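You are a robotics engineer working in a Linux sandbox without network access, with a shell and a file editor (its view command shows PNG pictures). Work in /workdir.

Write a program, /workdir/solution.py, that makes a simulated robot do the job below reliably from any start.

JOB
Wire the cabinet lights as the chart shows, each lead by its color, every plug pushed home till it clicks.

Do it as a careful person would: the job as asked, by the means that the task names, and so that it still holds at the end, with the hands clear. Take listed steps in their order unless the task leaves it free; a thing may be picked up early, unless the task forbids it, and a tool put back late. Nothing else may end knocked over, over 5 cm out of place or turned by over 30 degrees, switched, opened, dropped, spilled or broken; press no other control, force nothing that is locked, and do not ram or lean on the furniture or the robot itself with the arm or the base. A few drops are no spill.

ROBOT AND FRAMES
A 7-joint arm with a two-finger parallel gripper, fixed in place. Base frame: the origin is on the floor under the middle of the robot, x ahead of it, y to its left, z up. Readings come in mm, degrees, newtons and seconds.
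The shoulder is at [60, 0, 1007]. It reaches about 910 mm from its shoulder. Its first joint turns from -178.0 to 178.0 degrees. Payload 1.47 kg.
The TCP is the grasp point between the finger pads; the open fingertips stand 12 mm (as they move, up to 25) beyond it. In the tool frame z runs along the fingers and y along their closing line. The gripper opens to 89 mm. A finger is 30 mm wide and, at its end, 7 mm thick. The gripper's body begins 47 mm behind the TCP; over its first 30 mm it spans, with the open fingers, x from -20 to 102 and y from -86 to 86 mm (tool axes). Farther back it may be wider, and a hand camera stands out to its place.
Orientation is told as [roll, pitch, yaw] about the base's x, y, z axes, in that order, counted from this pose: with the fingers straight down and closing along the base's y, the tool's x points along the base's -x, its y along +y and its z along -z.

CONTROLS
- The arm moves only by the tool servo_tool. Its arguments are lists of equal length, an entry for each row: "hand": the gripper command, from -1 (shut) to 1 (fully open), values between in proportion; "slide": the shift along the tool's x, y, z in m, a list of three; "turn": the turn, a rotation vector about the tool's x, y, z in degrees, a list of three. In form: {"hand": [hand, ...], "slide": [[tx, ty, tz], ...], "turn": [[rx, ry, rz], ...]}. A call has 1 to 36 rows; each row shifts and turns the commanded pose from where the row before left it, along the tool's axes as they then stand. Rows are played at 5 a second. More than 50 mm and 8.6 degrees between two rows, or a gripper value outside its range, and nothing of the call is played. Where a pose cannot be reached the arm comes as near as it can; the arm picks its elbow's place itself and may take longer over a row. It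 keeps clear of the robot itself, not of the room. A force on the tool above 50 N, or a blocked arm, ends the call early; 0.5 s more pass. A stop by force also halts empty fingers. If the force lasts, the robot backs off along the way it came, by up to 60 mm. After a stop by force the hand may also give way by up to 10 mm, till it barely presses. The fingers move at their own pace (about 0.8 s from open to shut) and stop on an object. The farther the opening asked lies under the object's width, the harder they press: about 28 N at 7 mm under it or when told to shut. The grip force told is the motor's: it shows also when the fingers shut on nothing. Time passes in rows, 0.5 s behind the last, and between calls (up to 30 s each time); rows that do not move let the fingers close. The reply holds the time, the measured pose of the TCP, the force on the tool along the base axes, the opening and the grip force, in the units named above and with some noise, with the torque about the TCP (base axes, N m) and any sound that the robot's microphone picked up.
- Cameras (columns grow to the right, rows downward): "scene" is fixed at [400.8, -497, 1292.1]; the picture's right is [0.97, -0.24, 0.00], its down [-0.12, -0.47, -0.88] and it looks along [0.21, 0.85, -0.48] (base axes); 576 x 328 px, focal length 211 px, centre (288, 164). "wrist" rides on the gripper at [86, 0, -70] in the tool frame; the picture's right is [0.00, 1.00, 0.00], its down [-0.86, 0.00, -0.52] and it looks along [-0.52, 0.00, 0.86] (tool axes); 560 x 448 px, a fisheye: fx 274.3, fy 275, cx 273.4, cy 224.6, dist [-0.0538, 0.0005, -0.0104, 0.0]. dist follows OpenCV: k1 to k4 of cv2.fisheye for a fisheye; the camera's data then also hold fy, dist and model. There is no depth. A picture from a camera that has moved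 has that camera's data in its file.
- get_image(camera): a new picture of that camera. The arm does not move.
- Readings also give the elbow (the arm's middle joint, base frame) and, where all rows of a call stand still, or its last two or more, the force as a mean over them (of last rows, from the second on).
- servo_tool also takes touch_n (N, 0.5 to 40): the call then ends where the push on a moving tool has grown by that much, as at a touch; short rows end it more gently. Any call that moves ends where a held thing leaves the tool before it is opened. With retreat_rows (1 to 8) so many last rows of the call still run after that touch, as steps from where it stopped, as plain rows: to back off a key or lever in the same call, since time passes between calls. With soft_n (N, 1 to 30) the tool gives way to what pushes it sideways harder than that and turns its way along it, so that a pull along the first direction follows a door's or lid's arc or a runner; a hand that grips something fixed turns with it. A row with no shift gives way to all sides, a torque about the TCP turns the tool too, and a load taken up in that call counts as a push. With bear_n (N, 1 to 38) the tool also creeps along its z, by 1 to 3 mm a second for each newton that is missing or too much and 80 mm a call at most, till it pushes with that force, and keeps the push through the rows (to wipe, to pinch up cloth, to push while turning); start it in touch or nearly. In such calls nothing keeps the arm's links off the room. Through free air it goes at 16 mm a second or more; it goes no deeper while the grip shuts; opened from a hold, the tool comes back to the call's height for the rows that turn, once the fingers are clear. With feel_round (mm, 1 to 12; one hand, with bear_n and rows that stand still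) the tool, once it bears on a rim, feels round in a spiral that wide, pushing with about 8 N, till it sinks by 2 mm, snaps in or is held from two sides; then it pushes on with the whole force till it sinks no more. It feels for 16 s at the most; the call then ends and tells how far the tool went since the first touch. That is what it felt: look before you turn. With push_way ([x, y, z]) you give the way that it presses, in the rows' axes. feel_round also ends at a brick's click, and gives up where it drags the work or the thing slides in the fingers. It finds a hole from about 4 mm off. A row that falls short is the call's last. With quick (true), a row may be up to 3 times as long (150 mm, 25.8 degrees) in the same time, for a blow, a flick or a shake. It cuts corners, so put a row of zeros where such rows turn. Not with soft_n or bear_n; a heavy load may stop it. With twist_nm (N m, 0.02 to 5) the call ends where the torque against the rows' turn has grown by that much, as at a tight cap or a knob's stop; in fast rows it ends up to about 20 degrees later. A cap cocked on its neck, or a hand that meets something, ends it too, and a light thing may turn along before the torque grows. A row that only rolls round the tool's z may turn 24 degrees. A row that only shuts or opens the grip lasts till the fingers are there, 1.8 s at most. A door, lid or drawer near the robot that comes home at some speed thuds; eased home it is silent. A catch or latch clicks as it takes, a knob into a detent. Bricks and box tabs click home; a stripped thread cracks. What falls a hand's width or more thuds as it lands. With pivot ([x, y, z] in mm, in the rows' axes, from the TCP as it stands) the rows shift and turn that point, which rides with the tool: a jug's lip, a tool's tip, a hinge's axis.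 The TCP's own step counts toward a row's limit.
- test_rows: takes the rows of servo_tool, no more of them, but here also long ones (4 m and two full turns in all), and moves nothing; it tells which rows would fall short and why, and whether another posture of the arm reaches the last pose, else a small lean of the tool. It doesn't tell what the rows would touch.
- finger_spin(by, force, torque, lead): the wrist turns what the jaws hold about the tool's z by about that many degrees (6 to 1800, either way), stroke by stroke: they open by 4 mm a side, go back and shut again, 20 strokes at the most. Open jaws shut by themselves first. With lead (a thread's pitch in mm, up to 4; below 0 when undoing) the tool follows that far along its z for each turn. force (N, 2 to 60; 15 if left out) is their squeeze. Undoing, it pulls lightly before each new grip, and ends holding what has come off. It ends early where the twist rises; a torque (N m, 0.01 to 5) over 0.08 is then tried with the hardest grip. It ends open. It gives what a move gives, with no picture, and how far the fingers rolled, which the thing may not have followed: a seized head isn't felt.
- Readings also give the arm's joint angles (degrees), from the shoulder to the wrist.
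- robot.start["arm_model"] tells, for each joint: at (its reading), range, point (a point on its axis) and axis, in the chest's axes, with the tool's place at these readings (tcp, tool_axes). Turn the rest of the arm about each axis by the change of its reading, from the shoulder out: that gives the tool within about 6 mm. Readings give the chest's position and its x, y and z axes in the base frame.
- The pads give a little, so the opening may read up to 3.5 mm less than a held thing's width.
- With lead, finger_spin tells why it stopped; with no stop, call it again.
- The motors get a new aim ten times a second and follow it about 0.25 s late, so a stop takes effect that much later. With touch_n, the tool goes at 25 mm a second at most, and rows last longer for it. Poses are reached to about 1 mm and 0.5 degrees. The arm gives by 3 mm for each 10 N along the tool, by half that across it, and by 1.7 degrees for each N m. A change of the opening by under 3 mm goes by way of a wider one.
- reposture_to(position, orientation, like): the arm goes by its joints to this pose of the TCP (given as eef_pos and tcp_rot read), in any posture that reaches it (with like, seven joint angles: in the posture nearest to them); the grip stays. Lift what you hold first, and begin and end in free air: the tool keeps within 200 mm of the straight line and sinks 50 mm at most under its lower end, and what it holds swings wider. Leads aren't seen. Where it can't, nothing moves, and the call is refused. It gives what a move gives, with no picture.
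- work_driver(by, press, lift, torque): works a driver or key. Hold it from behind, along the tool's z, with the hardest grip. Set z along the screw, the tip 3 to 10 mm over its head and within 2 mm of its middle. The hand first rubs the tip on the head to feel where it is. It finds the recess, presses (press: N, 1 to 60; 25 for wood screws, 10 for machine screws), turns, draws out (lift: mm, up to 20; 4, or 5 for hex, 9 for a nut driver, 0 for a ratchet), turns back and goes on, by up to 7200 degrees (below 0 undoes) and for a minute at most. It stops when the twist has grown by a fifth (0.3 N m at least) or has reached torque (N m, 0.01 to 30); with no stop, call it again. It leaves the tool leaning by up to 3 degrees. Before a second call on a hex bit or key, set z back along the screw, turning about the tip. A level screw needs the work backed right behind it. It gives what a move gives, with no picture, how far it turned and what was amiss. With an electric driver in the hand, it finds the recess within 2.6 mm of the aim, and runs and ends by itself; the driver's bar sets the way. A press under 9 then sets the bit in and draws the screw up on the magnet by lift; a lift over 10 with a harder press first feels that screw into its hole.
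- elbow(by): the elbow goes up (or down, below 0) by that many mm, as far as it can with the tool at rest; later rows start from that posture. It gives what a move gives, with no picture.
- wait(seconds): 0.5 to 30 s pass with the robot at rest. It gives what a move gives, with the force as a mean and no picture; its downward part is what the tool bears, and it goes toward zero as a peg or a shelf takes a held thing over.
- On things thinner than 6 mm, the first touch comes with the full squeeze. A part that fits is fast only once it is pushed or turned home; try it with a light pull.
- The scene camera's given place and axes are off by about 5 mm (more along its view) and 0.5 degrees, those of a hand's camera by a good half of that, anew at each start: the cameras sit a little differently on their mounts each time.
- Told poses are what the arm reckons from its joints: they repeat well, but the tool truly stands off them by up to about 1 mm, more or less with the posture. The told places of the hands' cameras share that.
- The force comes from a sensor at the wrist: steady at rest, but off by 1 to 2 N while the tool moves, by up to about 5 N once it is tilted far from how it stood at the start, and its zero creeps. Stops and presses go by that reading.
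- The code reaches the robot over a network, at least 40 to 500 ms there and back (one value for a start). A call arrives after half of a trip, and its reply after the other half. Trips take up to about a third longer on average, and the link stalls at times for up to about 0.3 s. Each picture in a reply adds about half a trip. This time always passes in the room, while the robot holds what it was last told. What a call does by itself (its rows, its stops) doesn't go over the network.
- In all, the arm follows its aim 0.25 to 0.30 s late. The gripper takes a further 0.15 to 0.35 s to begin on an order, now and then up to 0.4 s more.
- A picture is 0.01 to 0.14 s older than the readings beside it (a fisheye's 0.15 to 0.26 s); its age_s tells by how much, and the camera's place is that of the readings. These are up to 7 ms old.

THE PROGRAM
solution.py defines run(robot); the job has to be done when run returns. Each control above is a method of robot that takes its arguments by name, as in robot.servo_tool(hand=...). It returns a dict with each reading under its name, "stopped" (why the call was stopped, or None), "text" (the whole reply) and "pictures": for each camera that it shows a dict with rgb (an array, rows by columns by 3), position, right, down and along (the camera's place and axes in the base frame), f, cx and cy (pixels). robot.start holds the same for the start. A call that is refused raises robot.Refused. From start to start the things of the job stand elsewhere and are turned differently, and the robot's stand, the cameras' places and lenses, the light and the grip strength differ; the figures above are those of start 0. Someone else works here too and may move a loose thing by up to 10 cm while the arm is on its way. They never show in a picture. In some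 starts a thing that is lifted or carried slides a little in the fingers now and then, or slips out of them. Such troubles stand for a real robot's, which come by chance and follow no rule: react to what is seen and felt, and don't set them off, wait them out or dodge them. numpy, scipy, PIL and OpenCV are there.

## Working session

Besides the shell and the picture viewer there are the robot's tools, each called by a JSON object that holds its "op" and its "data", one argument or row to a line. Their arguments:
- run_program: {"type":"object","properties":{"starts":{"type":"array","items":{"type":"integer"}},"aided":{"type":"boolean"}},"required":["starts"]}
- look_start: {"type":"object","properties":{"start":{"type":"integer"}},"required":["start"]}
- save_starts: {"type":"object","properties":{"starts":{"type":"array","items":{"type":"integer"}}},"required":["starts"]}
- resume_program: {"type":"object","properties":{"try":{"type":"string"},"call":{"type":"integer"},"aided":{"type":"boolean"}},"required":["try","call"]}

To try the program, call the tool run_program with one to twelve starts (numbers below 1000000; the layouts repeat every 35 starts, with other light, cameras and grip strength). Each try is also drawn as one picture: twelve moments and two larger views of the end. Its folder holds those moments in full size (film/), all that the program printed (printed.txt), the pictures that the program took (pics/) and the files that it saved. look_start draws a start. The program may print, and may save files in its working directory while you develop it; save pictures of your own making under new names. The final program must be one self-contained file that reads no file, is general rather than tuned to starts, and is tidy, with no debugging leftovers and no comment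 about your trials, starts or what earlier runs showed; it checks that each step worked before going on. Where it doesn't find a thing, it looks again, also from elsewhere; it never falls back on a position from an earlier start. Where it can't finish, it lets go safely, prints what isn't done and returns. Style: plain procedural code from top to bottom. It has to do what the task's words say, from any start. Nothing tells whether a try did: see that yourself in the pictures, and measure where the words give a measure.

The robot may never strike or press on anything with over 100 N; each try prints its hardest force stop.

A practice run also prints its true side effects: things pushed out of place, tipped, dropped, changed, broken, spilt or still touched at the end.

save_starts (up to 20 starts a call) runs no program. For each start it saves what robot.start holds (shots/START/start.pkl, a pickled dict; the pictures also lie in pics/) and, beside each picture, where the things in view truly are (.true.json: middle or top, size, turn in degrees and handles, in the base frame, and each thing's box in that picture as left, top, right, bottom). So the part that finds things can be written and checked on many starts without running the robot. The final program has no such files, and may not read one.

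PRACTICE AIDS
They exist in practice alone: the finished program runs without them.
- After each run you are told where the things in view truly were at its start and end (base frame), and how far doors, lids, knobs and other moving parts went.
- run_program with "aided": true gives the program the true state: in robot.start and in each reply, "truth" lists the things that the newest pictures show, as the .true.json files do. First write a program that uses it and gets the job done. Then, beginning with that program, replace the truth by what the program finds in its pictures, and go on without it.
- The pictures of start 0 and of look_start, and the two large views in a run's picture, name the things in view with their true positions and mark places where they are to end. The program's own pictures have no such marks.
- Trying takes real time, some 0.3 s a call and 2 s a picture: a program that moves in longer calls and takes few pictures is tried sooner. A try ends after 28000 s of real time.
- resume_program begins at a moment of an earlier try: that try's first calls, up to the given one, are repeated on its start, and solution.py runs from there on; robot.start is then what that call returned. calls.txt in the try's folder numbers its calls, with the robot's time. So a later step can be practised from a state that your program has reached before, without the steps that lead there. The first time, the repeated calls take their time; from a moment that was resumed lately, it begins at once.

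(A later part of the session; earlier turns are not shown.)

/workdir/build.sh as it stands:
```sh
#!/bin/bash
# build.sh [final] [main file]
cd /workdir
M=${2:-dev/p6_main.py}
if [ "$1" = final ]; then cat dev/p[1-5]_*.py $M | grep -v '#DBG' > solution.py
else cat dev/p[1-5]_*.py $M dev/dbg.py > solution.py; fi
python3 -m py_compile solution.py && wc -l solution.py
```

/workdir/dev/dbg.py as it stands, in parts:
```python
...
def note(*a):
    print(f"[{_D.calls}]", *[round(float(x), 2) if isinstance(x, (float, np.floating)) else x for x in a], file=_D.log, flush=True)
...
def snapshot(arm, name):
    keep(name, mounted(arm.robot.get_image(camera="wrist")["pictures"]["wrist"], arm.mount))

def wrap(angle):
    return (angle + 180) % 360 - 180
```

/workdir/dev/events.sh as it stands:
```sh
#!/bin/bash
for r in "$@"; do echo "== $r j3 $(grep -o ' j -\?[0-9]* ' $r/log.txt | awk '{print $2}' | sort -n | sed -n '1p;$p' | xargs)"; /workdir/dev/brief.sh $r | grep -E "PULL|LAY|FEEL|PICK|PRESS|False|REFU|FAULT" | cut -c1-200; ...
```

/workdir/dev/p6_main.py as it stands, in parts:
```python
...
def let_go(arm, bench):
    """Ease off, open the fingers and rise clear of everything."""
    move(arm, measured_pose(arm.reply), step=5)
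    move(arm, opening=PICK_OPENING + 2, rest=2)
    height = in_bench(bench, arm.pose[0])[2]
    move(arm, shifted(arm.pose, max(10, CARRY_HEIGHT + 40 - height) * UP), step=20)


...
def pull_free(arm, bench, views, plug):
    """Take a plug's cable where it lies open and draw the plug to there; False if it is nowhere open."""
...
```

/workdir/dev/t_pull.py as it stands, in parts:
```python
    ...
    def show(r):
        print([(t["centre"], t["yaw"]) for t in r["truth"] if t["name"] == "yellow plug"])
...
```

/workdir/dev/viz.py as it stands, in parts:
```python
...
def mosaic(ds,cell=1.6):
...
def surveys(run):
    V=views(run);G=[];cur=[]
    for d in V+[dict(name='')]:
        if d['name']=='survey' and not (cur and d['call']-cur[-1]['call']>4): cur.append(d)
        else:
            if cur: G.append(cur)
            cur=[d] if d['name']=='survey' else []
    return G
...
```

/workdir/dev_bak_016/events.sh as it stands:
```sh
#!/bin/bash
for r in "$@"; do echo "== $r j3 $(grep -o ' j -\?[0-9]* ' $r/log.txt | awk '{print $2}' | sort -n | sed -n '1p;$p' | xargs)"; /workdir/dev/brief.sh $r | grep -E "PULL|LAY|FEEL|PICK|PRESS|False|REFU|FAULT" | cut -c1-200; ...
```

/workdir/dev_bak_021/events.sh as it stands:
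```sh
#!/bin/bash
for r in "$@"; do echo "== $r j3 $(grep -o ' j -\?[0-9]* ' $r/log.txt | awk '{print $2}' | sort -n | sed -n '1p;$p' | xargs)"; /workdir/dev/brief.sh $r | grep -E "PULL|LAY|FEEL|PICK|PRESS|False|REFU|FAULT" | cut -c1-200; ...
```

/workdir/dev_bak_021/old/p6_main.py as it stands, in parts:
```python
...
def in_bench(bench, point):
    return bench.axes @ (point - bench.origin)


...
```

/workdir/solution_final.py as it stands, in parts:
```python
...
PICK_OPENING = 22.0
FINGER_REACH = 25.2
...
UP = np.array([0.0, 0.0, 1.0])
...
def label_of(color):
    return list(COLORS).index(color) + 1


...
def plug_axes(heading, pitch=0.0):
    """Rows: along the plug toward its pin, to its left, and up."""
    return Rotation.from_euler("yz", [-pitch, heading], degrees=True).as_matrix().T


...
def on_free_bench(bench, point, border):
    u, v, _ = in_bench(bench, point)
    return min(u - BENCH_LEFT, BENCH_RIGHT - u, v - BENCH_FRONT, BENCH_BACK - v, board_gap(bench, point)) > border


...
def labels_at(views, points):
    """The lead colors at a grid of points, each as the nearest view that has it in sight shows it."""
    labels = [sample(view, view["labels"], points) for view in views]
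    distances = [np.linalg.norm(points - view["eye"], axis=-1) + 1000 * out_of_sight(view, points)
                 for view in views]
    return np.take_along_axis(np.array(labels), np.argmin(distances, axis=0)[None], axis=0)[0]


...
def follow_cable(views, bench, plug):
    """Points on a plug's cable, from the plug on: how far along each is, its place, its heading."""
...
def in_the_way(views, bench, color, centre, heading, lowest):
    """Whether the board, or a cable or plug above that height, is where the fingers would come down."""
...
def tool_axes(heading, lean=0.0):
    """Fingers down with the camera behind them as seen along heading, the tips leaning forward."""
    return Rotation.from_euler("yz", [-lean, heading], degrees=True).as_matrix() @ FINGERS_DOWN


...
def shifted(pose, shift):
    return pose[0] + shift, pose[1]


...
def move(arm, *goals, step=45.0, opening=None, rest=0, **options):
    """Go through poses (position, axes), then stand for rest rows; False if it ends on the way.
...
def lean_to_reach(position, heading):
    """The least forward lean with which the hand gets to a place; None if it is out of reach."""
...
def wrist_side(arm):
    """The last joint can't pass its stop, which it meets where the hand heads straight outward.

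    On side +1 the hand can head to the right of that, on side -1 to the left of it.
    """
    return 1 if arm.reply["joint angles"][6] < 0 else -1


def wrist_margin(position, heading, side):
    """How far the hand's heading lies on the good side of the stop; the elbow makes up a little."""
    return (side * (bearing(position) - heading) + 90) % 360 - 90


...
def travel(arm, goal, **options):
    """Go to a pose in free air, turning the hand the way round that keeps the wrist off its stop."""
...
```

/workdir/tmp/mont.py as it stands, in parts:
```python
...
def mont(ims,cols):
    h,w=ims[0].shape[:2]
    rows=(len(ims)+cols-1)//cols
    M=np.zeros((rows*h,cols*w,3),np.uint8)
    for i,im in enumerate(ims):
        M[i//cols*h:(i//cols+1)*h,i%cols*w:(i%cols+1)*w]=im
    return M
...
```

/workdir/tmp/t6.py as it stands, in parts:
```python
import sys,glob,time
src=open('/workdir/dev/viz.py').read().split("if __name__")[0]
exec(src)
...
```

```bash
cd /workdir && ls dev; grep -n "def pull_free" -A24 dev/p[1-6]*.py | cut -d- -f3- | cut -c1-170; grep -h "PULL" runs/015_*/log.txt runs/027_*/log.txt runs/013_*/log.txt | cut -c1-160
```

```text
brief.sh
cam.py
data.py
dbg.py
e1.py
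e2.py
e3.py
e4.py
e5.py
events.sh
fault.py
kin.py
lib0.py
old
p1_head.py
p2_cam.py
p3_strip.py
p4_plugs.py
p5_arm.py
p6_main.py
t_pull.py
viz.py
dev/p6_main.py:219:def pull_free(arm, bench, views, plug):
    """Take a plug's cable where it lies open and draw the plug to there; False if it is nowhere open."""
    for length, point, heading in follow_cable(views, bench, plug):
        goal = point - length * plug_axes(heading)[0]
        if wrist_margin(point, heading, wrist_side(arm)) < -5:
            heading += 180
        if (length > 35 and on_free_bench(bench, point, 30) and lean_to_reach(point + 60 * UP, heading) == 3
                and not in_the_way(views, bench, plug.color, point, heading, 2)):
            break
    else:
        return False
    note("PULL FREE", plug.color, length, in_bench(bench, point), in_bench(bench, goal), wrap(heading - bench.heading))  #DBG
    pose = point + (FINGER_REACH - 3) * UP, tool_axes(heading)
    travel(arm, shifted(pose, 70 * UP), opening=PICK_OPENING - 4)
    snapshot(arm, "cable")  #DBG
    if move(arm, shifted(pose, 6 * UP), step=5, touch_n=3):
        move(arm, shifted(pose, -3 * UP), step=1, touch_n=3)
    move(arm, opening=0, rest=2)
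    if 1 < arm.reply["gripper_width"] < 8:
        move(arm, shifted(pose, 14 * UP), shifted(pose, goal - point + 14 * UP), step=5, touch_n=5)
    let_go(arm, bench)
    return True


def connect(arm, bench, views, job):
[135] PULL FREE yellow 112.0 [   9.1 -161.9    3. ] [  86.1 -243.2    3. ] -136.56
[154] PULL FREE yellow 40.0 [  39.6 -183.6    3. ] [  61.4 -217.1    3. ] -146.9
[177] PULL FREE blue 52.0 [ 128.7 -202.9    3. ] [ 165.  -240.2    3. ] 44.24
[110] PULL FREE green 154.0 [  19.1 -163.9    3. ] [-115.9  -89.8    3. ] -118.75
[173] PULL FREE blue 64.0 [ 104.7 -196.4    3. ] [ 160.8 -227.1    3. ] 61.4
[192] PULL FREE green 58.0 [  10.9 -166.6    3. ] [ -34.1 -203.1    3. ] 129.0
[234] PULL FREE blue 40.0 [ 142.3 -211.3    3. ] [ 179.8 -225.1    3. ] -110.23
[177] PULL FREE red 40.0 [-183.1 -119.3    3. ] [-194.1 -157.7    3. ] -16.04
[158] PULL FREE blue 178.0 [ 444.7 -167.3    3. ] [ 342.2 -312.8    3. ] -35.17
[154] PULL FREE blue 178.0 [ 445.  -166.5    3. ] [ 341.5 -311.3    3. ] -35.56
[177] PULL FREE blue 46.0 [ 171.1 -167.3    3. ] [ 194.3 -206.9    3. ] 30.36
[177] PULL FREE red 40.0 [-183.7 -118.6    3. ] [-195.1 -157.     3. ] -16.44
[156] PULL FREE blue 178.0 [ 443.6 -167.6    3. ] [ 329.  -303.8    3. ] -40.08
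[131] PULL FREE yellow 130.0 [   8.1 -140.6    3. ] [ 102.6 -230.     3. ] -133.4
[173] PULL FREE blue 58.0 [ 117.4 -208.7    3. ] [ 164.8 -242.1    3. ] 54.83
[190] PULL FREE blue 40.0 [ 155.3 -213.1    3. ] [ 187.4 -237.     3. ] 53.34
[133] PULL FREE yellow 112.0 [   9.7 -163.5    3. ] [  83.  -248.2    3. ] -139.14
[150] PULL FREE yellow 40.0 [  36.8 -185.1    3. ] [  59.6 -217.9    3. ] -145.16
[112] PULL FREE green 40.0 [ -47.1 -109.7    3. ] [ -61.  -147.2    3. ] -20.27
[150] PULL FREE yellow 40.0 [ 74.2 -74.8   3. ] [  92.1 -110.7    3. ] -153.54
[211] PULL FREE blue 88.0 [ 159.7 -125.     3. ] [ 182.7 -209.9    3. ] 15.11
[177] PULL FREE red 40.0 [-317.3  -44.8    3. ] [-284.8  -68.1    3. ] -125.53
[108] PULL FREE green 154.0 [  18.8 -162.1    3. ] [-114.9  -85.6    3. ] -119.79
[171] PULL FREE blue 124.0 [ 137.4 -174.4    3. ] [ 261.4 -173.     3. ] 90.65
[188] PULL FREE green 52.0 [  96.6 -134.3    3. ] [  44.8 -138.2    3. ] 94.32
[205] PULL FREE green 64.0 [  33.4 -148.9    3. ] [ -28.1 -166.8    3. ] 106.22
[222] PULL FREE blue 46.0 [ 133.  -151.6    3. ] [ 169.3 -179.9    3. ] 52.09
[260] PULL FREE green 46.0 [  -4.5 -159.     3. ] [ -42.6 -184.7    3. ] 123.92
```

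```bash
cd /workdir && cp -r dev dev_bak_028 && python3 - <<'E'
p='dev/p6_main.py'; s=open(p).read()
old=s[s.index('def pull_free'):s.index('def connect')]
new='''def pull_free(arm, bench, views, plug):
    """Take a plug's cable where it lies open and draw the plug to there; False if it is nowhere open.

    A plug is drawn out flat from under other leads, but lifted over those that it lies on.
    """
    line = [plug.centre]
    for length, point, heading in follow_cable(views, bench, plug):
        line.append(point)
        way = -length * plug_axes(heading)[0]
        if wrist_margin(point, heading, wrist_side(arm)) < -5:
            heading += 180
        if (length > 35 and on_free_bench(bench, point, 30) and lean_to_reach(point + 60 * UP, heading) == 3
                and not in_the_way(views, bench, plug.color, point, heading, 2)):
            break
    else:
        return False
    over = set(labels_at(views, np.linspace(line[:-1], line[1:], 12)).flat) - {0, label_of(plug.color)}
    note("PULL FREE", plug.color, length, in_bench(bench, point), in_bench(bench, point + way), wrap(heading - bench.heading), "over", over)  #DBG
    lift = (14 if over else 50) * UP
    pose = point + (FINGER_REACH - 3) * UP, tool_axes(heading)
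    travel(arm, shifted(pose, 70 * UP), opening=PICK_OPENING - 4)
    snapshot(arm, "cable")  #DBG
    if move(arm, shifted(pose, 6 * UP), step=5, touch_n=3):
        move(arm, shifted(pose, -3 * UP), step=1, touch_n=3)
    move(arm, opening=0, rest=2)
    if 1 < arm.reply["gripper_width"] < 8:
        move(arm, *(shifted(pose, shift) for shift in (lift, lift + 0.8 * way, 14 * UP + way)), step=5, touch_n=5)
    let_go(arm, bench)
    snapshot(arm, "pulled")  #DBG
    return True


'''
open(p,'w').write(s.replace(old,new))
E
./build.sh
```

```text
948 solution.py
```

{"op": "run_program", "data": {
  "starts": [664538,434343,9478,83312,212121,6324,37,51,11582,7375,919934,500100]
}}

```text
start 664538: the program ran to its end; ended at 576 s after 297 calls; force stops 0; side effects: none; picture: runs/029_start664538/film.png
truly, at the start (base frame, mm): red lead middle [138.0, 532.0, 743.0]; red plug middle [179.0, 648.0, 747.0], turned -52.0 degrees; red plug middle [261.0, 543.0, 747.0], turned -52.0 degrees; green lead middle [363.0, 212.0, 744.0]; green plug middle [375.0, 337.0, 747.0], turned -38.0 degrees; green plug middle [479.0, 255.0, 747.0], turned -37.0 degrees; yellow lead middle [430.0, 264.0, 743.0]; yellow plug middle [485.0, 373.0, 747.0], turned -60.0 degrees; yellow plug middle [552.0, 260.0, 747.0], turned -60.0 degrees; blue lead middle [392.0, 106.0, 741.0]; blue plug middle [414.0, 227.0, 747.0], turned -45.0 degrees; blue plug middle [511.0, 136.0, 747.0], turned -43.0 degrees
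truly, at the end (base frame, mm): red lead middle [272.0, 478.0, 756.0]; red plug middle [270.0, 609.0, 776.0], turned -45.0 degrees; red plug middle [418.0, 461.0, 776.0], turned -46.0 degrees; green lead middle [320.0, 426.0, 758.0]; green plug middle [353.0, 530.0, 776.0], turned -45.0 degrees; green plug middle [448.0, 434.0, 776.0], turned -45.0 degrees; yellow lead middle [468.0, 268.0, 756.0]; yellow plug middle [503.0, 376.0, 776.0], turned -45.0 degrees; yellow plug middle [577.0, 302.0, 776.0], turned -45.0 degrees; blue lead middle [533.0, 250.0, 767.0]; blue plug middle [475.0, 404.0, 776.0], turned -45.0 degrees; blue plug middle [687.0, 192.0, 776.0], turned -45.0 degrees; wiring chart middle [727.0, 533.0, 873.0], turned -58.0 degrees
All eight plugs are home.

start 434343: the program ran to its end; ended at 415 s after 251 calls; force stops 0; side effects: none; picture: runs/029_start434343/film.png
truly, at the start (base frame, mm): red lead middle [138.0, 532.0, 743.0]; red plug middle [179.0, 648.0, 747.0], turned -52.0 degrees; red plug middle [261.0, 543.0, 747.0], turned -52.0 degrees; green lead middle [363.0, 212.0, 744.0]; green plug middle [375.0, 337.0, 747.0], turned -38.0 degrees; green plug middle [479.0, 255.0, 747.0], turned -37.0 degrees; yellow lead middle [430.0, 264.0, 743.0]; yellow plug middle [485.0, 373.0, 747.0], turned -60.0 degrees; yellow plug middle [552.0, 260.0, 747.0], turned -60.0 degrees; blue lead middle [392.0, 106.0, 741.0]; blue plug middle [414.0, 227.0, 747.0], turned -45.0 degrees; blue plug middle [511.0, 136.0, 747.0], turned -43.0 degrees
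truly, at the end (base frame, mm): red lead middle [278.0, 470.0, 756.0]; red plug middle [270.0, 609.0, 776.0], turned -45.0 degrees; red plug middle [418.0, 461.0, 776.0], turned -45.0 degrees; green lead middle [327.0, 409.0, 757.0]; green plug middle [353.0, 530.0, 776.0], turned -45.0 degrees; green plug middle [448.0, 434.0, 776.0], turned -45.0 degrees; yellow lead middle [468.0, 266.0, 756.0]; yellow plug middle [503.0, 376.0, 776.0], turned -45.0 degrees; yellow plug middle [577.0, 302.0, 776.0], turned -45.0 degrees; blue lead middle [533.0, 250.0, 767.0]; blue plug middle [475.0, 404.0, 776.0], turned -45.0 degrees; blue plug middle [687.0, 192.0, 776.0], turned -45.0 degrees; wiring chart middle [727.0, 533.0, 873.0], turned -58.0 degrees
All eight plugs are home.

start 9478: the program ran to its end; ended at 507 s after 279 calls; force stops 0; side effects: none; picture: runs/029_start9478/film.png
truly, at the start (base frame, mm): red lead middle [138.0, 532.0, 743.0]; red plug middle [179.0, 648.0, 747.0], turned -52.0 degrees; red plug middle [261.0, 543.0, 747.0], turned -52.0 degrees; green lead middle [363.0, 212.0, 744.0]; green plug middle [375.0, 337.0, 747.0], turned -38.0 degrees; green plug middle [479.0, 255.0, 747.0], turned -37.0 degrees; yellow lead middle [430.0, 264.0, 743.0]; yellow plug middle [485.0, 373.0, 747.0], turned -60.0 degrees; yellow plug middle [552.0, 260.0, 747.0], turned -60.0 degrees; blue lead middle [392.0, 106.0, 741.0]; blue plug middle [414.0, 227.0, 747.0], turned -45.0 degrees; blue plug middle [511.0, 136.0, 747.0], turned -43.0 degrees
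truly, at the end (base frame, mm): red lead middle [278.0, 470.0, 755.0]; red plug middle [270.0, 609.0, 776.0], turned -45.0 degrees; red plug middle [418.0, 461.0, 775.0], turned -45.0 degrees; green lead middle [328.0, 409.0, 758.0]; green plug middle [353.0, 530.0, 776.0], turned -45.0 degrees; green plug middle [448.0, 434.0, 776.0], turned -45.0 degrees; yellow lead middle [469.0, 265.0, 756.0]; yellow plug middle [503.0, 376.0, 776.0], turned -45.0 degrees; yellow plug middle [577.0, 302.0, 776.0], turned -45.0 degrees; blue lead middle [533.0, 250.0, 767.0]; blue plug middle [475.0, 404.0, 776.0], turned -45.0 degrees; blue plug middle [687.0, 192.0, 776.0], turned -45.0 degrees; wiring chart middle [727.0, 533.0, 873.0], turned -58.0 degrees
All eight plugs are home.

start 83312: the program ran to its end; ended at 506 s after 253 calls; force stops 0; side effects: none; picture: runs/029_start83312/film.png
truly, at the start (base frame, mm): red lead middle [99.0, 541.0, 743.0]; red plug middle [188.0, 625.0, 747.0], turned -79.0 degrees; red plug middle [212.0, 496.0, 747.0], turned -79.0 degrees; green lead middle [301.0, 348.0, 744.0]; green plug middle [329.0, 472.0, 747.0], turned -46.0 degrees; green plug middle [420.0, 375.0, 747.0], turned -44.0 degrees; yellow lead middle [303.0, 346.0, 743.0]; yellow plug middle [384.0, 442.0, 747.0], turned -72.0 degrees; yellow plug middle [419.0, 314.0, 747.0], turned -72.0 degrees; blue lead middle [516.0, 52.0, 743.0]; blue plug middle [551.0, 169.0, 747.0], turned -49.0 degrees; blue plug middle [638.0, 69.0, 747.0], turned -49.0 degrees
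truly, at the end (base frame, mm): red lead middle [278.0, 468.0, 759.0]; red plug middle [270.0, 609.0, 776.0], turned -45.0 degrees; red plug middle [418.0, 461.0, 776.0], turned -45.0 degrees; green lead middle [327.0, 410.0, 757.0]; green plug middle [353.0, 530.0, 776.0], turned -45.0 degrees; green plug middle [448.0, 434.0, 776.0], turned -45.0 degrees; yellow lead middle [453.0, 286.0, 756.0]; yellow plug middle [502.0, 377.0, 776.0], turned -49.0 degrees; blue lead middle [533.0, 250.0, 767.0]; blue plug middle [475.0, 404.0, 776.0], turned -45.0 degrees; blue plug middle [687.0, 192.0, 776.0], turned -45.0 degrees; wiring chart middle [722.0, 566.0, 873.0], turned -43.0 degrees
All eight plugs are home.

start 212121: the program ran to its end; ended at 408 s after 235 calls; force stops 0; side effects: none; picture: runs/029_start212121/film.png
truly, at the start (base frame, mm): red lead middle [127.0, 446.0, 743.0]; red plug middle [177.0, 558.0, 747.0], turned -56.0 degrees; red plug middle [250.0, 449.0, 747.0], turned -56.0 degrees; green lead middle [353.0, 246.0, 743.0]; green plug middle [357.0, 370.0, 747.0], turned -34.0 degrees; green plug middle [467.0, 297.0, 747.0], turned -34.0 degrees; yellow lead middle [416.0, 194.0, 744.0]; yellow plug middle [406.0, 316.0, 747.0], turned -28.0 degrees; yellow plug middle [522.0, 254.0, 747.0], turned -28.0 degrees; blue lead middle [417.0, -21.0, 736.0]; blue plug middle [420.0, 101.0, 747.0], turned -34.0 degrees; blue plug middle [530.0, 27.0, 747.0], turned -34.0 degrees; leg tube middle [739.0, -60.0, 791.0], turned -45.0 degrees; leg socket middle [668.0, -131.0, 758.0], turned -45.0 degrees; leg tube middle [803.0, 4.0, 791.0], turned -45.0 degrees; leg tube middle [803.0, -124.0, 791.0], turned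 -45.0 degrees
truly, at the end (base frame, mm): red lead middle [243.0, 434.0, 757.0]; red plug middle [234.0, 574.0, 776.0], turned -45.0 degrees; red plug middle [383.0, 426.0, 776.0], turned -45.0 degrees; green lead middle [310.0, 361.0, 756.0]; green plug middle [318.0, 494.0, 776.0], turned -44.0 degrees; green plug middle [413.0, 398.0, 776.0], turned -44.0 degrees; yellow lead middle [431.0, 234.0, 755.0]; yellow plug middle [468.0, 340.0, 775.0], turned -45.0 degrees; yellow plug middle [542.0, 266.0, 776.0], turned -45.0 degrees; blue lead middle [498.0, 215.0, 767.0]; blue plug middle [440.0, 369.0, 776.0], turned -45.0 degrees; blue plug middle [652.0, 157.0, 776.0], turned -45.0 degrees; wiring chart middle [548.0, 605.0, 873.0], turned -51.0 degrees
All eight plugs are home.

start 6324: the program ran to its end; ended at 519 s after 275 calls; force stops 0; side effects: none; picture: runs/029_start6324/film.png
truly, at the start (base frame, mm): red lead middle [290.0, 397.0, 743.0]; red plug middle [370.0, 490.0, 747.0], turned -73.0 degrees; red plug middle [408.0, 364.0, 747.0], turned -73.0 degrees; green lead middle [461.0, 243.0, 743.0]; green plug middle [505.0, 363.0, 747.0], turned -46.0 degrees; green plug middle [580.0, 257.0, 747.0], turned -52.0 degrees; yellow lead middle [477.0, 255.0, 744.0]; yellow plug middle [452.0, 372.0, 747.0], turned -21.0 degrees; yellow plug middle [586.0, 326.0, 747.0], turned -31.0 degrees; blue lead middle [621.0, 139.0, 743.0]; blue plug middle [657.0, 257.0, 747.0], turned -50.0 degrees; blue plug middle [743.0, 156.0, 747.0], turned -50.0 degrees
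truly, at the end (base frame, mm): red lead middle [384.0, 434.0, 757.0]; red plug middle [376.0, 574.0, 776.0], turned -45.0 degrees; red plug middle [524.0, 426.0, 776.0], turned -45.0 degrees; green lead middle [455.0, 361.0, 759.0]; green plug middle [459.0, 494.0, 776.0], turned -45.0 degrees; green plug middle [554.0, 399.0, 776.0], turned -45.0 degrees; yellow lead middle [557.0, 263.0, 757.0]; yellow plug middle [609.0, 341.0, 776.0], turned -46.0 degrees; yellow plug middle [683.0, 266.0, 777.0], turned -45.0 degrees; blue lead middle [639.0, 217.0, 766.0]; blue plug middle [581.0, 369.0, 776.0], turned -45.0 degrees; blue plug middle [793.0, 157.0, 776.0], turned -45.0 degrees; wiring chart middle [806.0, 536.0, 873.0], turned -59.0 degrees
All eight plugs are home.

start 37: the program ran to its end; ended at 464 s after 231 calls; force stops 0; side effects: none; picture: runs/029_start37/film.png
truly, at the start (base frame, mm): red lead middle [258.0, 451.0, 743.0]; red plug middle [263.0, 573.0, 747.0], turned -35.0 degrees; red plug middle [372.0, 498.0, 747.0], turned -35.0 degrees; green lead middle [380.0, 306.0, 744.0]; green plug middle [365.0, 430.0, 747.0], turned -25.0 degrees; green plug middle [485.0, 374.0, 747.0], turned -25.0 degrees; yellow lead middle [446.0, 229.0, 743.0]; yellow plug middle [409.0, 346.0, 747.0], turned -15.0 degrees; yellow plug middle [537.0, 312.0, 747.0], turned -15.0 degrees; blue lead middle [623.0, 65.0, 743.0]; blue plug middle [660.0, 182.0, 747.0], turned -50.0 degrees; blue plug middle [745.0, 81.0, 747.0], turned -50.0 degrees
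truly, at the end (base frame, mm): red lead middle [349.0, 469.0, 756.0]; red plug middle [341.0, 609.0, 776.0], turned -45.0 degrees; red plug middle [489.0, 461.0, 776.0], turned -45.0 degrees; green lead middle [435.0, 393.0, 762.0]; green plug middle [423.0, 530.0, 776.0], turned -45.0 degrees; green plug middle [519.0, 434.0, 776.0], turned -45.0 degrees; yellow lead middle [528.0, 284.0, 757.0]; yellow plug middle [574.0, 376.0, 776.0], turned -45.0 degrees; yellow plug middle [648.0, 302.0, 776.0], turned -45.0 degrees; blue lead middle [604.0, 251.0, 768.0]; blue plug middle [546.0, 404.0, 776.0], turned -45.0 degrees; blue plug middle [758.0, 192.0, 776.0], turned -45.0 degrees; wiring chart middle [663.0, 657.0, 873.0], turned -51.0 degrees
All eight plugs are home.

start 51: the program ran to its end; ended at 460 s after 251 calls; force stops 0; side effects: none; picture: runs/029_start51/film.png
truly, at the start (base frame, mm): red lead middle [196.0, 486.0, 743.0]; red plug middle [281.0, 576.0, 747.0], turned -76.0 degrees; red plug middle [313.0, 448.0, 747.0], turned -76.0 degrees; green lead middle [359.0, 309.0, 743.0]; green plug middle [384.0, 433.0, 747.0], turned -45.0 degrees; green plug middle [478.0, 340.0, 747.0], turned -45.0 degrees; yellow lead middle [389.0, 143.0, 742.0]; yellow plug middle [361.0, 263.0, 747.0], turned -19.0 degrees; yellow plug middle [486.0, 219.0, 747.0], turned -19.0 degrees; blue lead middle [647.0, 2.0, 743.0]; blue plug middle [674.0, 121.0, 747.0], turned -45.0 degrees; blue plug middle [767.0, 28.0, 747.0], turned -45.0 degrees
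truly, at the end (base frame, mm): red lead middle [349.0, 398.0, 759.0]; red plug middle [341.0, 539.0, 776.0], turned -45.0 degrees; red plug middle [489.0, 390.0, 776.0], turned -45.0 degrees; green lead middle [400.0, 336.0, 757.0]; green plug middle [423.0, 459.0, 776.0], turned -45.0 degrees; green plug middle [519.0, 363.0, 776.0], turned -45.0 degrees; yellow lead middle [540.0, 195.0, 757.0]; yellow plug middle [574.0, 305.0, 776.0], turned -45.0 degrees; yellow plug middle [648.0, 231.0, 776.0], turned -45.0 degrees; blue lead middle [603.0, 180.0, 768.0]; blue plug middle [546.0, 334.0, 776.0], turned -45.0 degrees; blue plug middle [758.0, 122.0, 776.0], turned -45.0 degrees; wiring chart middle [775.0, 527.0, 873.0], turned -48.0 degrees
All eight plugs are home.

start 11582: the program ran to its end; ended at 503 s after 251 calls; force stops 0; side effects: none; picture: runs/029_start11582/film.png
truly, at the start (base frame, mm): red lead middle [270.0, 360.0, 743.0]; red plug middle [315.0, 474.0, 747.0], turned -54.0 degrees; red plug middle [393.0, 367.0, 747.0], turned -54.0 degrees; green lead middle [444.0, 283.0, 744.0]; green plug middle [473.0, 398.0, 747.0], turned -42.0 degrees; green plug middle [572.0, 311.0, 747.0], turned -42.0 degrees; yellow lead middle [518.0, 197.0, 743.0]; yellow plug middle [492.0, 317.0, 747.0], turned -20.0 degrees; yellow plug middle [616.0, 271.0, 747.0], turned -20.0 degrees; blue lead middle [459.0, 113.0, 741.0]; blue plug middle [488.0, 232.0, 747.0], turned -46.0 degrees
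truly, at the end (base frame, mm): red lead middle [349.0, 470.0, 756.0]; red plug middle [341.0, 609.0, 776.0], turned -45.0 degrees; red plug middle [489.0, 461.0, 776.0], turned -45.0 degrees; green lead middle [390.0, 417.0, 759.0]; green plug middle [423.0, 530.0, 776.0], turned -45.0 degrees; green plug middle [519.0, 434.0, 776.0], turned -45.0 degrees; yellow lead middle [540.0, 264.0, 757.0]; yellow plug middle [574.0, 376.0, 776.0], turned -44.0 degrees; yellow plug middle [648.0, 302.0, 776.0], turned -45.0 degrees; blue lead middle [604.0, 251.0, 768.0]; blue plug middle [546.0, 404.0, 776.0], turned -45.0 degrees; blue plug middle [758.0, 192.0, 776.0], turned -45.0 degrees; wiring chart middle [777.0, 555.0, 873.0], turned -57.0 degrees
All eight plugs are home.

start 7375: the program ran to its end; ended at 409 s after 232 calls; force stops 0; side effects: none; picture: runs/029_start7375/film.png
truly, at the start (base frame, mm): red lead middle [362.0, 315.0, 743.0]; red plug middle [398.0, 433.0, 747.0], turned -49.0 degrees; red plug middle [483.0, 332.0, 747.0], turned -50.0 degrees; green lead middle [365.0, 241.0, 744.0]; green plug middle [382.0, 363.0, 747.0], turned -41.0 degrees; green plug middle [485.0, 279.0, 747.0], turned -41.0 degrees; yellow lead middle [517.0, 54.0, 743.0]; yellow plug middle [490.0, 174.0, 747.0], turned -20.0 degrees; yellow plug middle [614.0, 128.0, 747.0], turned -20.0 degrees; blue lead middle [768.0, -53.0, 743.0]; blue plug middle [732.0, 65.0, 747.0], turned -16.0 degrees; blue plug middle [859.0, 29.0, 747.0], turned -16.0 degrees
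truly, at the end (base frame, mm): red lead middle [385.0, 363.0, 756.0]; red plug middle [376.0, 503.0, 776.0], turned -45.0 degrees; red plug middle [524.0, 355.0, 776.0], turned -45.0 degrees; green lead middle [433.0, 303.0, 757.0]; green plug middle [459.0, 424.0, 776.0], turned -45.0 degrees; green plug middle [554.0, 328.0, 776.0], turned -45.0 degrees; yellow lead middle [573.0, 162.0, 757.0]; yellow plug middle [609.0, 270.0, 776.0], turned -45.0 degrees; yellow plug middle [684.0, 196.0, 776.0], turned -45.0 degrees; blue lead middle [639.0, 144.0, 768.0]; blue plug middle [581.0, 298.0, 776.0], turned -45.0 degrees; blue plug middle [793.0, 86.0, 776.0], turned -45.0 degrees; wiring chart middle [765.0, 443.0, 873.0], turned -41.0 degrees
All eight plugs are home.

start 919934: the program ran to its end; ended at 482 s after 231 calls; force stops 0; side effects: none; picture: runs/029_start919934/film.png
truly, at the start (base frame, mm): red lead middle [100.0, 439.0, 742.0]; red plug middle [93.0, 561.0, 747.0], turned -29.0 degrees; red plug middle [208.0, 497.0, 747.0], turned -29.0 degrees; green lead middle [316.0, 271.0, 744.0]; green plug middle [343.0, 393.0, 747.0], turned -45.0 degrees; green plug middle [437.0, 300.0, 747.0], turned -45.0 degrees; yellow lead middle [297.0, 388.0, 743.0]; yellow plug middle [374.0, 484.0, 747.0], turned -71.0 degrees; yellow plug middle [416.0, 359.0, 747.0], turned -71.0 degrees; blue lead middle [503.0, 92.0, 743.0]; blue plug middle [537.0, 210.0, 747.0], turned -49.0 degrees; blue plug middle [625.0, 110.0, 747.0], turned -49.0 degrees
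truly, at the end (base frame, mm): red lead middle [242.0, 505.0, 759.0]; red plug middle [234.0, 645.0, 776.0], turned -45.0 degrees; red plug middle [383.0, 496.0, 776.0], turned -45.0 degrees; green lead middle [294.0, 442.0, 757.0]; green plug middle [317.0, 565.0, 776.0], turned -45.0 degrees; green plug middle [413.0, 470.0, 776.0], turned -45.0 degrees; yellow lead middle [429.0, 306.0, 756.0]; yellow plug middle [468.0, 411.0, 776.0], turned -45.0 degrees; yellow plug middle [542.0, 337.0, 776.0], turned -45.0 degrees; blue lead middle [497.0, 286.0, 768.0]; blue plug middle [440.0, 440.0, 776.0], turned -45.0 degrees; blue plug middle [652.0, 228.0, 776.0], turned -45.0 degrees; wiring chart middle [629.0, 684.0, 873.0], turned -42.0 degrees
All eight plugs are home.

start 500100: the program ran to its end; ended at 492 s after 233 calls; force stops 0; side effects: none; picture: runs/029_start500100/film.png
truly, at the start (base frame, mm): red lead middle [133.0, 537.0, 743.0]; red plug middle [193.0, 644.0, 747.0], turned -62.0 degrees; red plug middle [256.0, 528.0, 747.0], turned -62.0 degrees; green lead middle [261.0, 387.0, 743.0]; green plug middle [302.0, 505.0, 747.0], turned -51.0 degrees; green plug middle [384.0, 401.0, 747.0], turned -51.0 degrees; yellow lead middle [279.0, 315.0, 744.0]; yellow plug middle [344.0, 420.0, 747.0], turned -64.0 degrees; yellow plug middle [401.0, 301.0, 747.0], turned -64.0 degrees; blue lead middle [458.0, 210.0, 743.0]; blue plug middle [544.0, 296.0, 747.0], turned -78.0 degrees; blue plug middle [573.0, 167.0, 747.0], turned -78.0 degrees
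truly, at the end (base frame, mm): red lead middle [242.0, 504.0, 759.0]; red plug middle [234.0, 645.0, 776.0], turned -45.0 degrees; red plug middle [383.0, 496.0, 776.0], turned -45.0 degrees; green lead middle [293.0, 443.0, 757.0]; green plug middle [317.0, 565.0, 776.0], turned -45.0 degrees; green plug middle [413.0, 470.0, 776.0], turned -45.0 degrees; yellow lead middle [432.0, 303.0, 756.0]; yellow plug middle [468.0, 411.0, 776.0], turned -45.0 degrees; yellow plug middle [542.0, 337.0, 776.0], turned -45.0 degrees; blue lead middle [497.0, 286.0, 767.0]; blue plug middle [440.0, 440.0, 776.0], turned -45.0 degrees; blue plug middle [652.0, 228.0, 776.0], turned -45.0 degrees; wiring chart middle [642.0, 609.0, 873.0], turned -41.0 degrees
All eight plugs are home.
```

```bash
cd /workdir; dev/events.sh runs/029_* | cut -c1-170; cat dev/viz.py
```

```text
== runs/029_start11582 j3 -32 40
[175] PULL FREE blue 58.0 [ 116.5 -209.3    3. ] [ 163.3 -243.6    3. ] 53.73 over set()
[195] PULL FREE blue 40.0 [ 152.3 -229.2    3. ] [ 187.3 -248.5    3. ] 61.19 over set()
== runs/029_start212121 j3 -68 55
[135] PULL FREE yellow 112.0 [   7.3 -161.2    3. ] [  82.1 -244.6    3. ] -138.1 over {np.uint8(2)}
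[141]   . servo 26 {'touch_n': 5} t=247.0 [  79.1 -239.5   40. ] [0.1, 0.5, -93.0] F [-1.9  3.2 -0.1] w 2.2 27.3 j 19 -59 {'stopped': 'row 26: the force on the tool chang
== runs/029_start37 j3 -48 19
[175] PULL FREE green 46.0 [ -88.8 -152.4    3. ] [ -55.7 -184.3    3. ] 46.11 over {np.uint8(1)}
== runs/029_start434343 j3 -34 58
[175] PULL FREE blue 64.0 [ 105.1 -207.6    3. ] [ 164.9 -230.4    3. ] 69.1 over set()
[195] PULL FREE blue 46.0 [ 153.3 -205.1    3. ] [ 187.  -236.4    3. ] 47.07 over set()
== runs/029_start500100 j3 -61 37
[177] PULL FREE red 40.0 [-183.8 -118.6    3. ] [-195.2 -156.9    3. ] -16.54 over set()
== runs/029_start51 j3 -62 53
[26] PULL FREE red 40.0 [-358.1  -63.6    3. ] [-378.4  -98.1    3. ] -30.42 over set()
[153] PULL FREE yellow 40.0 [ -29.6 -174.3    3. ] [   2.5 -198.1    3. ] 53.5 over set()
== runs/029_start6324 j3 -54 31
[114] PULL FREE green 40.0 [ -47.6 -110.3    3. ] [ -61.9 -147.6    3. ] -20.92 over set()
[155] PULL FREE yellow 40.0 [ 74.  -75.2   3. ] [  91.7 -111.1    3. ] -153.8 over set()
[219] PULL FREE blue 82.0 [ 158.4 -119.3    3. ] [ 171.8 -200.2    3. ] 9.41 over {np.uint8(3)}
== runs/029_start664538 j3 -38 111
[110] PULL FREE green 154.0 [  18.2 -162.3    3. ] [-115.3  -85.6    3. ] -119.89 over {np.uint8(4)}
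[176] PULL FREE blue 130.0 [ 141.1 -170.9    3. ] [ 271.1 -172.3    3. ] 89.41 over {np.uint8(2)}
[196] PULL FREE green 52.0 [  98.8 -131.9    3. ] [  47.  -136.5    3. ] 95.18 over set()
[239] PULL FREE blue 52.0 [ 191.1 -163.5    3. ] [ 235.6 -190.3    3. ] -121.03 over set()
== runs/029_start7375 j3 -66 46
[154] PULL FREE blue 178.0 [ 444.  -166.1    3. ] [ 327.7 -301.     3. ] -40.76 over set()
[153]   . servo 7  t=267.1 [413.4  -1.1 115.1] [-0.1, -22.0, 13.8] F [-0.1 -0.5 -0.1] w 22.4 0.1 j -34 159 {'out of reach': 'row 5 (row 5: the arm is stretched; short by 
== runs/029_start83312 j3 -35 69
[175] PULL FREE green 118.0 [  13.2 -157.6    3. ] [ -76.6 -234.2    3. ] 130.48 over {np.uint8(3), np.uint8(4)}
[195] PULL FREE green 40.0 [ -23.1 -174.5    3. ] [ -48.4 -205.4    3. ] 140.7 over set()
== runs/029_start919934 j3 -36 56
[131] PULL FREE yellow 130.0 [   7.3 -142.1    3. ] [ 102.3 -230.9    3. ] -133.08 over {np.uint8(2)}
== runs/029_start9478 j3 -43 56
[120] depth [  0.6 -12.7   0.9] False
[120] FEEL
[122] LAY DOWN [-20. -70.   8.] 0.0
[203] PULL FREE blue 64.0 [ 105.  -208.2    3. ] [ 163.2 -234.8    3. ] 65.4 over set()
[223] PULL FREE blue 40.0 [ 149.8 -208.8    3. ] [ 179.1 -236.     3. ] 47.19 over set()
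[120]   . servo 15 {'touch_n': 22} t=215.3 [-19.4 -32.5  60.6] [0.0, -2.6, 45.0] F [-0.  -0.3  0.9] w 14.0 28.3 j 37 -158 {'stopped': 'row 9: the force on the tool change
import sys,pickle,cv2,numpy as np
from types import SimpleNamespace
sys.path.insert(0,'/workdir/tmp')
from mont import mont
exec(''.join(open('/workdir/dev/'+f).read() for f in ['p1_head.py','p2_cam.py','p3_strip.py','p4_plugs.py']))
def note(*a): pass
def bench_grid(bench,us,vs,z): return on_bench(bench,us,vs[:,None],z)
def views(run):
    out=[]
    with open(run+'/views.pkl','rb') as f:
        while True:
            try: d=pickle.load(f)
            except EOFError: return out
            d['view']['rgb']=cv2.imdecode(d['view']['png'],1); d['bench']=d['bench'] and SimpleNamespace(**d['bench']); out.append(d)
def mosaic(ds,cell=1.6):
    g=bench_grid(ds[0]['bench'],np.arange(-400,520,cell),np.arange(40,-330,-cell),6.0)
    best=np.full(g.shape[:2],1e9);im=np.zeros(g.shape,'u1')
    for d in ds:
        v=d['view'];hid=hidden_by_gripper(v,np.zeros(6),d['last']['gripper_width'])
        px=project(v,g).astype('f4')
        c=cv2.remap(v['rgb'],px[...,0],px[...,1],cv2.INTER_LINEAR)
        dist=np.linalg.norm(g-v['eye'],axis=2)+1000.*sample(v,hid.astype('u1'),g,1)
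        m=dist<best;best[m]=dist[m];im[m]=c[m]
    im=im[:,:,::-1].copy();cv2.putText(im,str(ds[0]['call']),(3,im.shape[0]-5),0,.6,(0,255,255),2);return im
def surveys(run):
    V=views(run);G=[];cur=[]
    for d in V+[dict(name='')]:
        if d['name']=='survey' and not (cur and d['call']-cur[-1]['call']>4): cur.append(d)
        else:
            if cur: G.append(cur)
            cur=[d] if d['name']=='survey' else []
    return G
if __name__=='__main__':
    mode=sys.argv[1]
    if mode=='s':
        G=surveys(sys.argv[2])
        if len(sys.argv)>3: G=[G[int(i)] for i in sys.argv[3].split(',')]
        cv2.imwrite('/workdir/tmp/show.png',mont([mosaic(g) for g in G],3))
    if mode=='e':
        ims=[]
        for r in sys.argv[2:]:
            im=mosaic(surveys(r)[-1]);cv2.putText(im,r.split('start')[-1],(480,225),0,.7,(0,255,255),2);ims.append(im)
        cv2.imwrite('/workdir/tmp/show.png',mont(ims,3))
    if mode=='v':
        names=sys.argv[3].split(',');lo,hi=[int(x) for x in sys.argv[4].split(',')];x0,y0,x1,y1=[int(x) for x in sys.argv[5].split(',')];sc=float(sys.argv[6])
        ims=[]
        for d in views(sys.argv[2]):
            if (d['name'] in names or names==['all']) and lo<=d['call']<=hi:
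                im=cv2.resize(d['view']['rgb'][y0:y1,x0:x1,::-1],None,fx=sc,fy=sc,interpolation=cv2.INTER_CUBIC);cv2.putText(im,f"{d['call']} {d['name']}",(3,15),0,.5,(0,255,255),1);ims.append(im)
        cv2.imwrite('/workdir/tmp/show.png',mont(ims,min(len(ims),max(1,1700//ims[0].shape[1]))))
```

```bash
cd /workdir && cat > tmp/pulls.py <<'E'
import sys,re
sys.argv,runs=sys.argv[:1]+['none'],sys.argv[1:]
exec(open('/workdir/dev/viz.py').read())
ims=[]
for r in runs:
    G=surveys(r)
    for line in open(r+'/log.txt'):
        m=re.match(r'\[(\d+)\] PULL FREE (\w+) (\S+).* over (.*)',line)
        if m:
            c=int(m[1]); b=[g for g in G if g[0]['call']<c][-1]; a=[g for g in G if g[0]['call']>c][0]
            for g,t in((b,f"{r.split('start')[-1]} {m[2]} {m[3]} {'LIFT' if 'set()' in m[4] else 'flat'}"),(a,'after')):
                im=mosaic(g,1.6)[:200,40:480].copy(); cv2.putText(im,t,(3,195),0,.55,(255,255,255),2); ims.append(im)
cv2.imwrite('/workdir/tmp/show.png',mont(ims,4))
E
python3 tmp/pulls.py runs/029_start{83312,664538,434343,11582,212121,6324,51,7375,500100}
```

```text
(no output)
```

View /workdir/tmp/show.png

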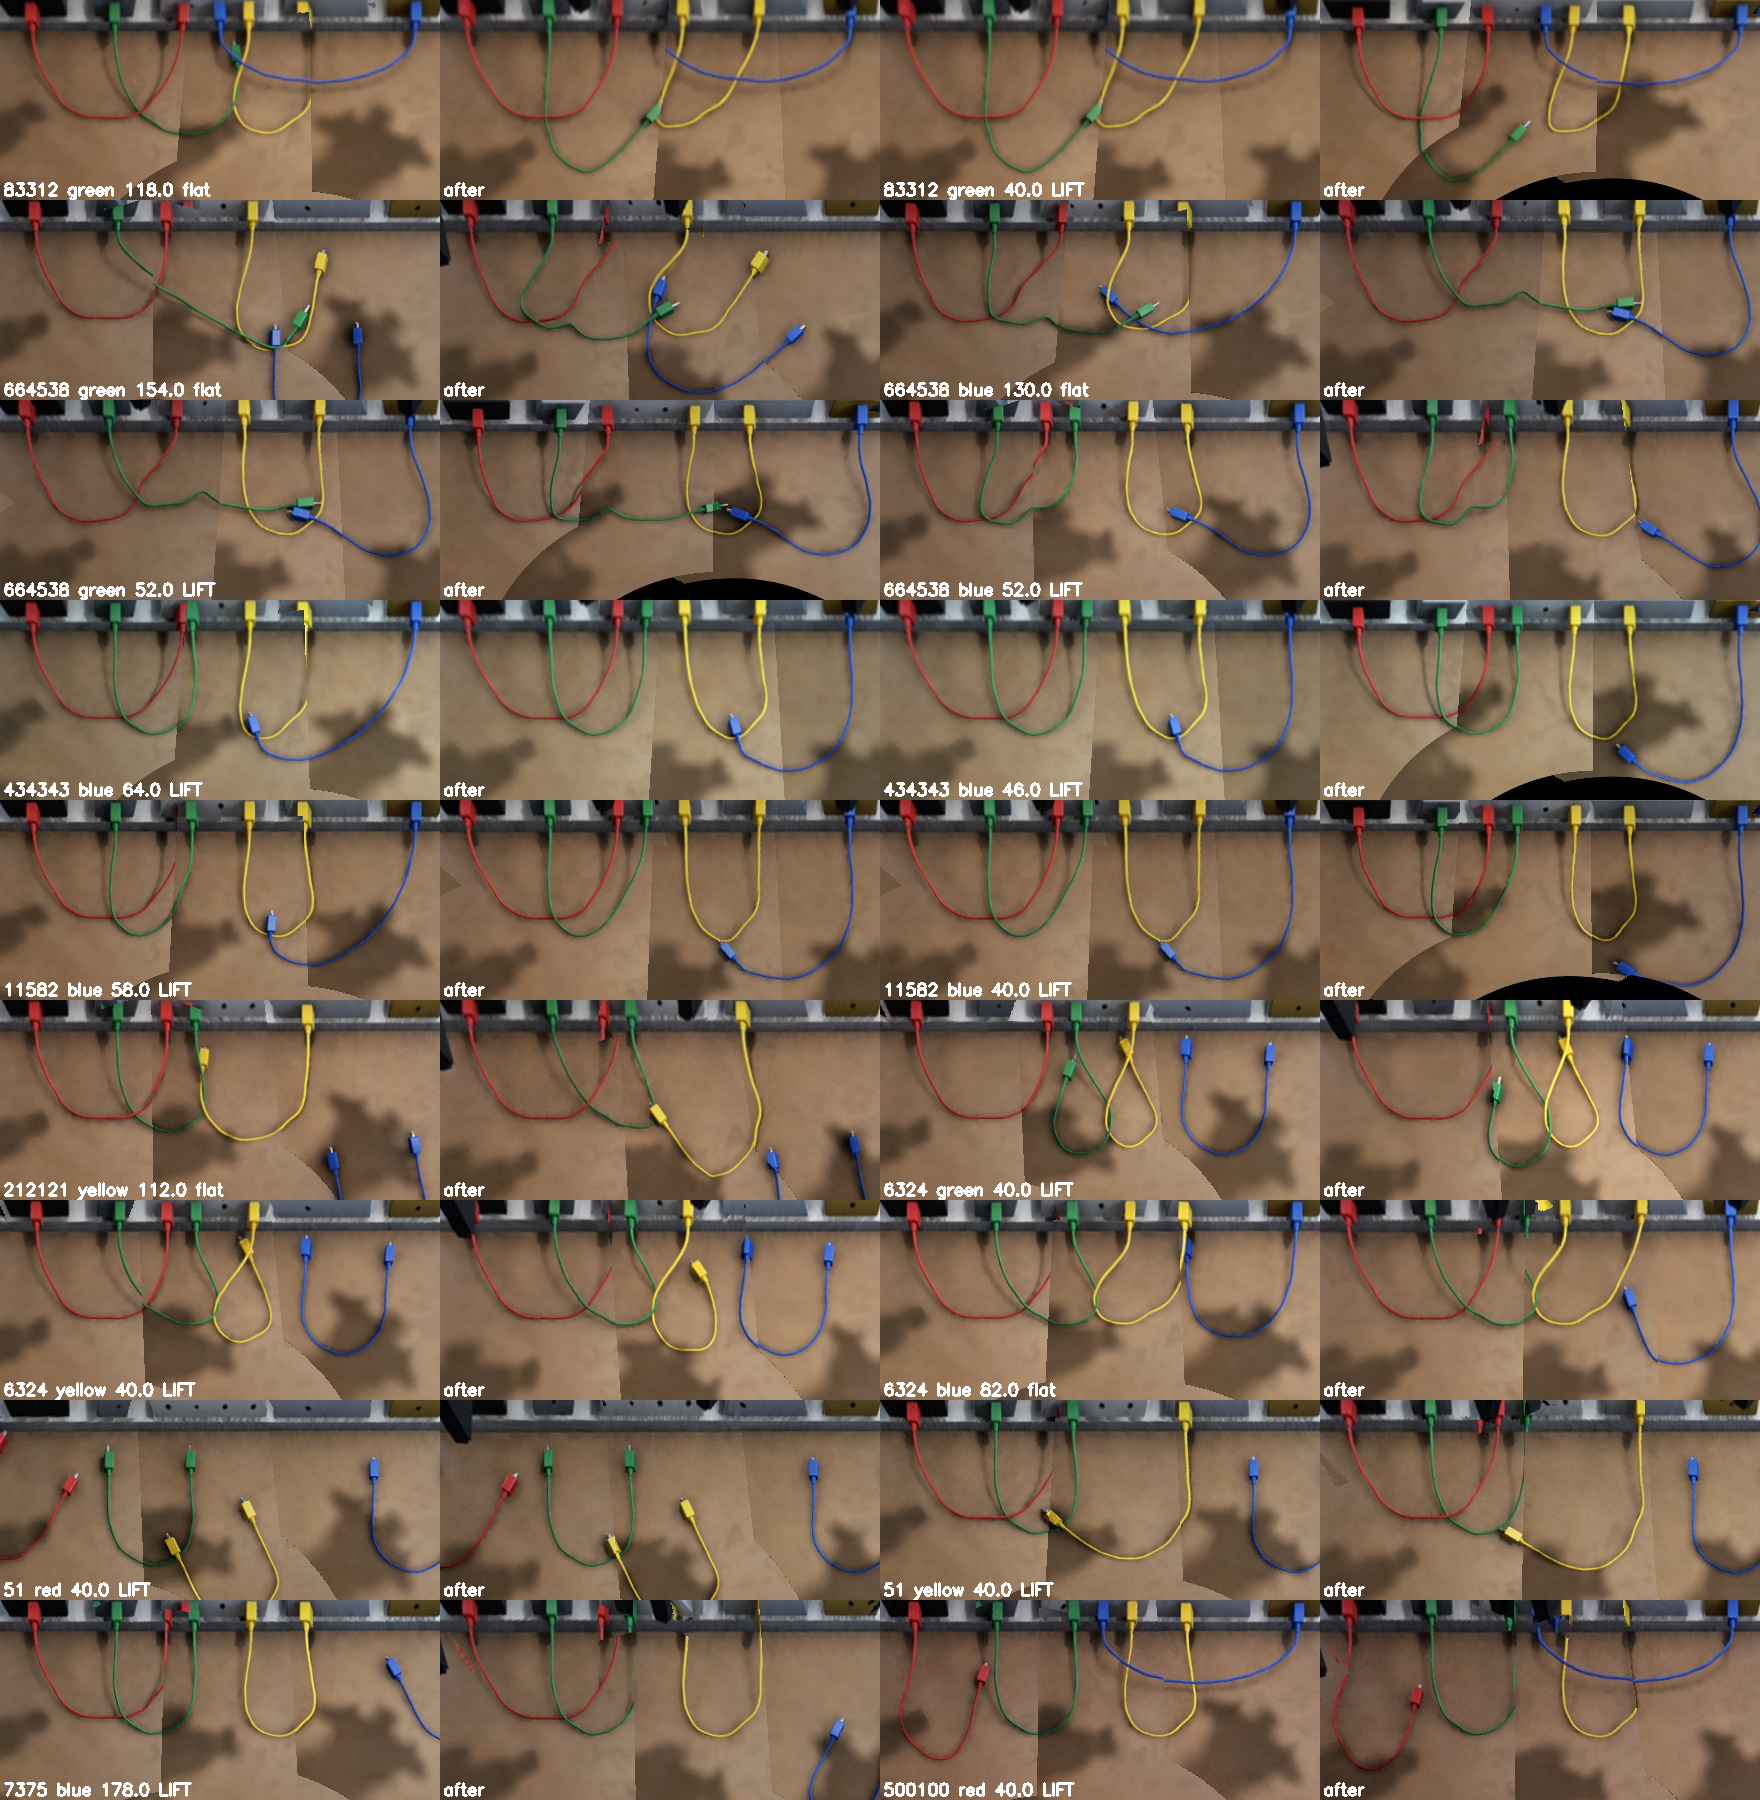

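```bash
cd /workdir && ./build.sh final && grep -nE "note\(|keep\(|snapshot|recorded|DBG|FAULT|truth|open\(" solution.py; awk 'length>120{print FILENAME": "FNR}' solution.py; diff solution.py solution_final.py; python3 - <<'E'
import os,random
used={int(d.split('start')[-1]) for d in os.listdir('runs')}|{int(d) for d in os.listdir('shots') if d.isdigit()}|set(range(53))|set(range(500001,500101))
random.seed(20291)
L=list(range(35))+[12]; random.shuffle(L)
out=[]
for l in L:
    while True:
        s=random.randrange(100,28000)*35+l
        if s not in used and s not in out: out.append(s); break
for k in range(0,36,12): print(out[k:k+12],[s%35 for s in out[k:k+12]])
E
```

```text
879 solution.py
755,759c755
<     """Take a plug's cable where it lies open and draw the plug to there; False if it is nowhere open.
< 
<     A plug is drawn out flat from under other leads, but lifted over those that it lies on.
<     """
<     line = [plug.centre]
---
>     """Take a plug's cable where it lies open and draw the plug to there; False if it is nowhere open."""
761,762c757
<         line.append(point)
<         way = -length * plug_axes(heading)[0]
---
>         goal = point - length * plug_axes(heading)[0]
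770,771d764
<     over = set(labels_at(views, np.linspace(line[:-1], line[1:], 12)).flat) - {0, label_of(plug.color)}
<     lift = (14 if over else 50) * UP
778c771
<         move(arm, *(shifted(pose, shift) for shift in (lift, lift + 0.8 * way, 14 * UP + way)), step=5, touch_n=5)
---
>         move(arm, shifted(pose, 14 * UP), shifted(pose, goal - point + 14 * UP), step=5, touch_n=5)
[814263, 26047, 901267, 449368, 310326, 274091, 803239, 886360, 904559, 498203, 213938, 697968] [23, 7, 17, 3, 16, 6, 24, 20, 19, 13, 18, 33]
[188468, 676327, 123056, 298830, 405665, 77291, 787982, 873341, 838464, 592282, 891035, 841234] [28, 22, 31, 0, 15, 11, 27, 21, 4, 12, 5, 9]
[849557, 252316, 169729, 539397, 934193, 883397, 199560, 873871, 87790, 542810, 447124, 553309] [2, 1, 14, 12, 8, 32, 25, 26, 10, 30, 34, 29]
```

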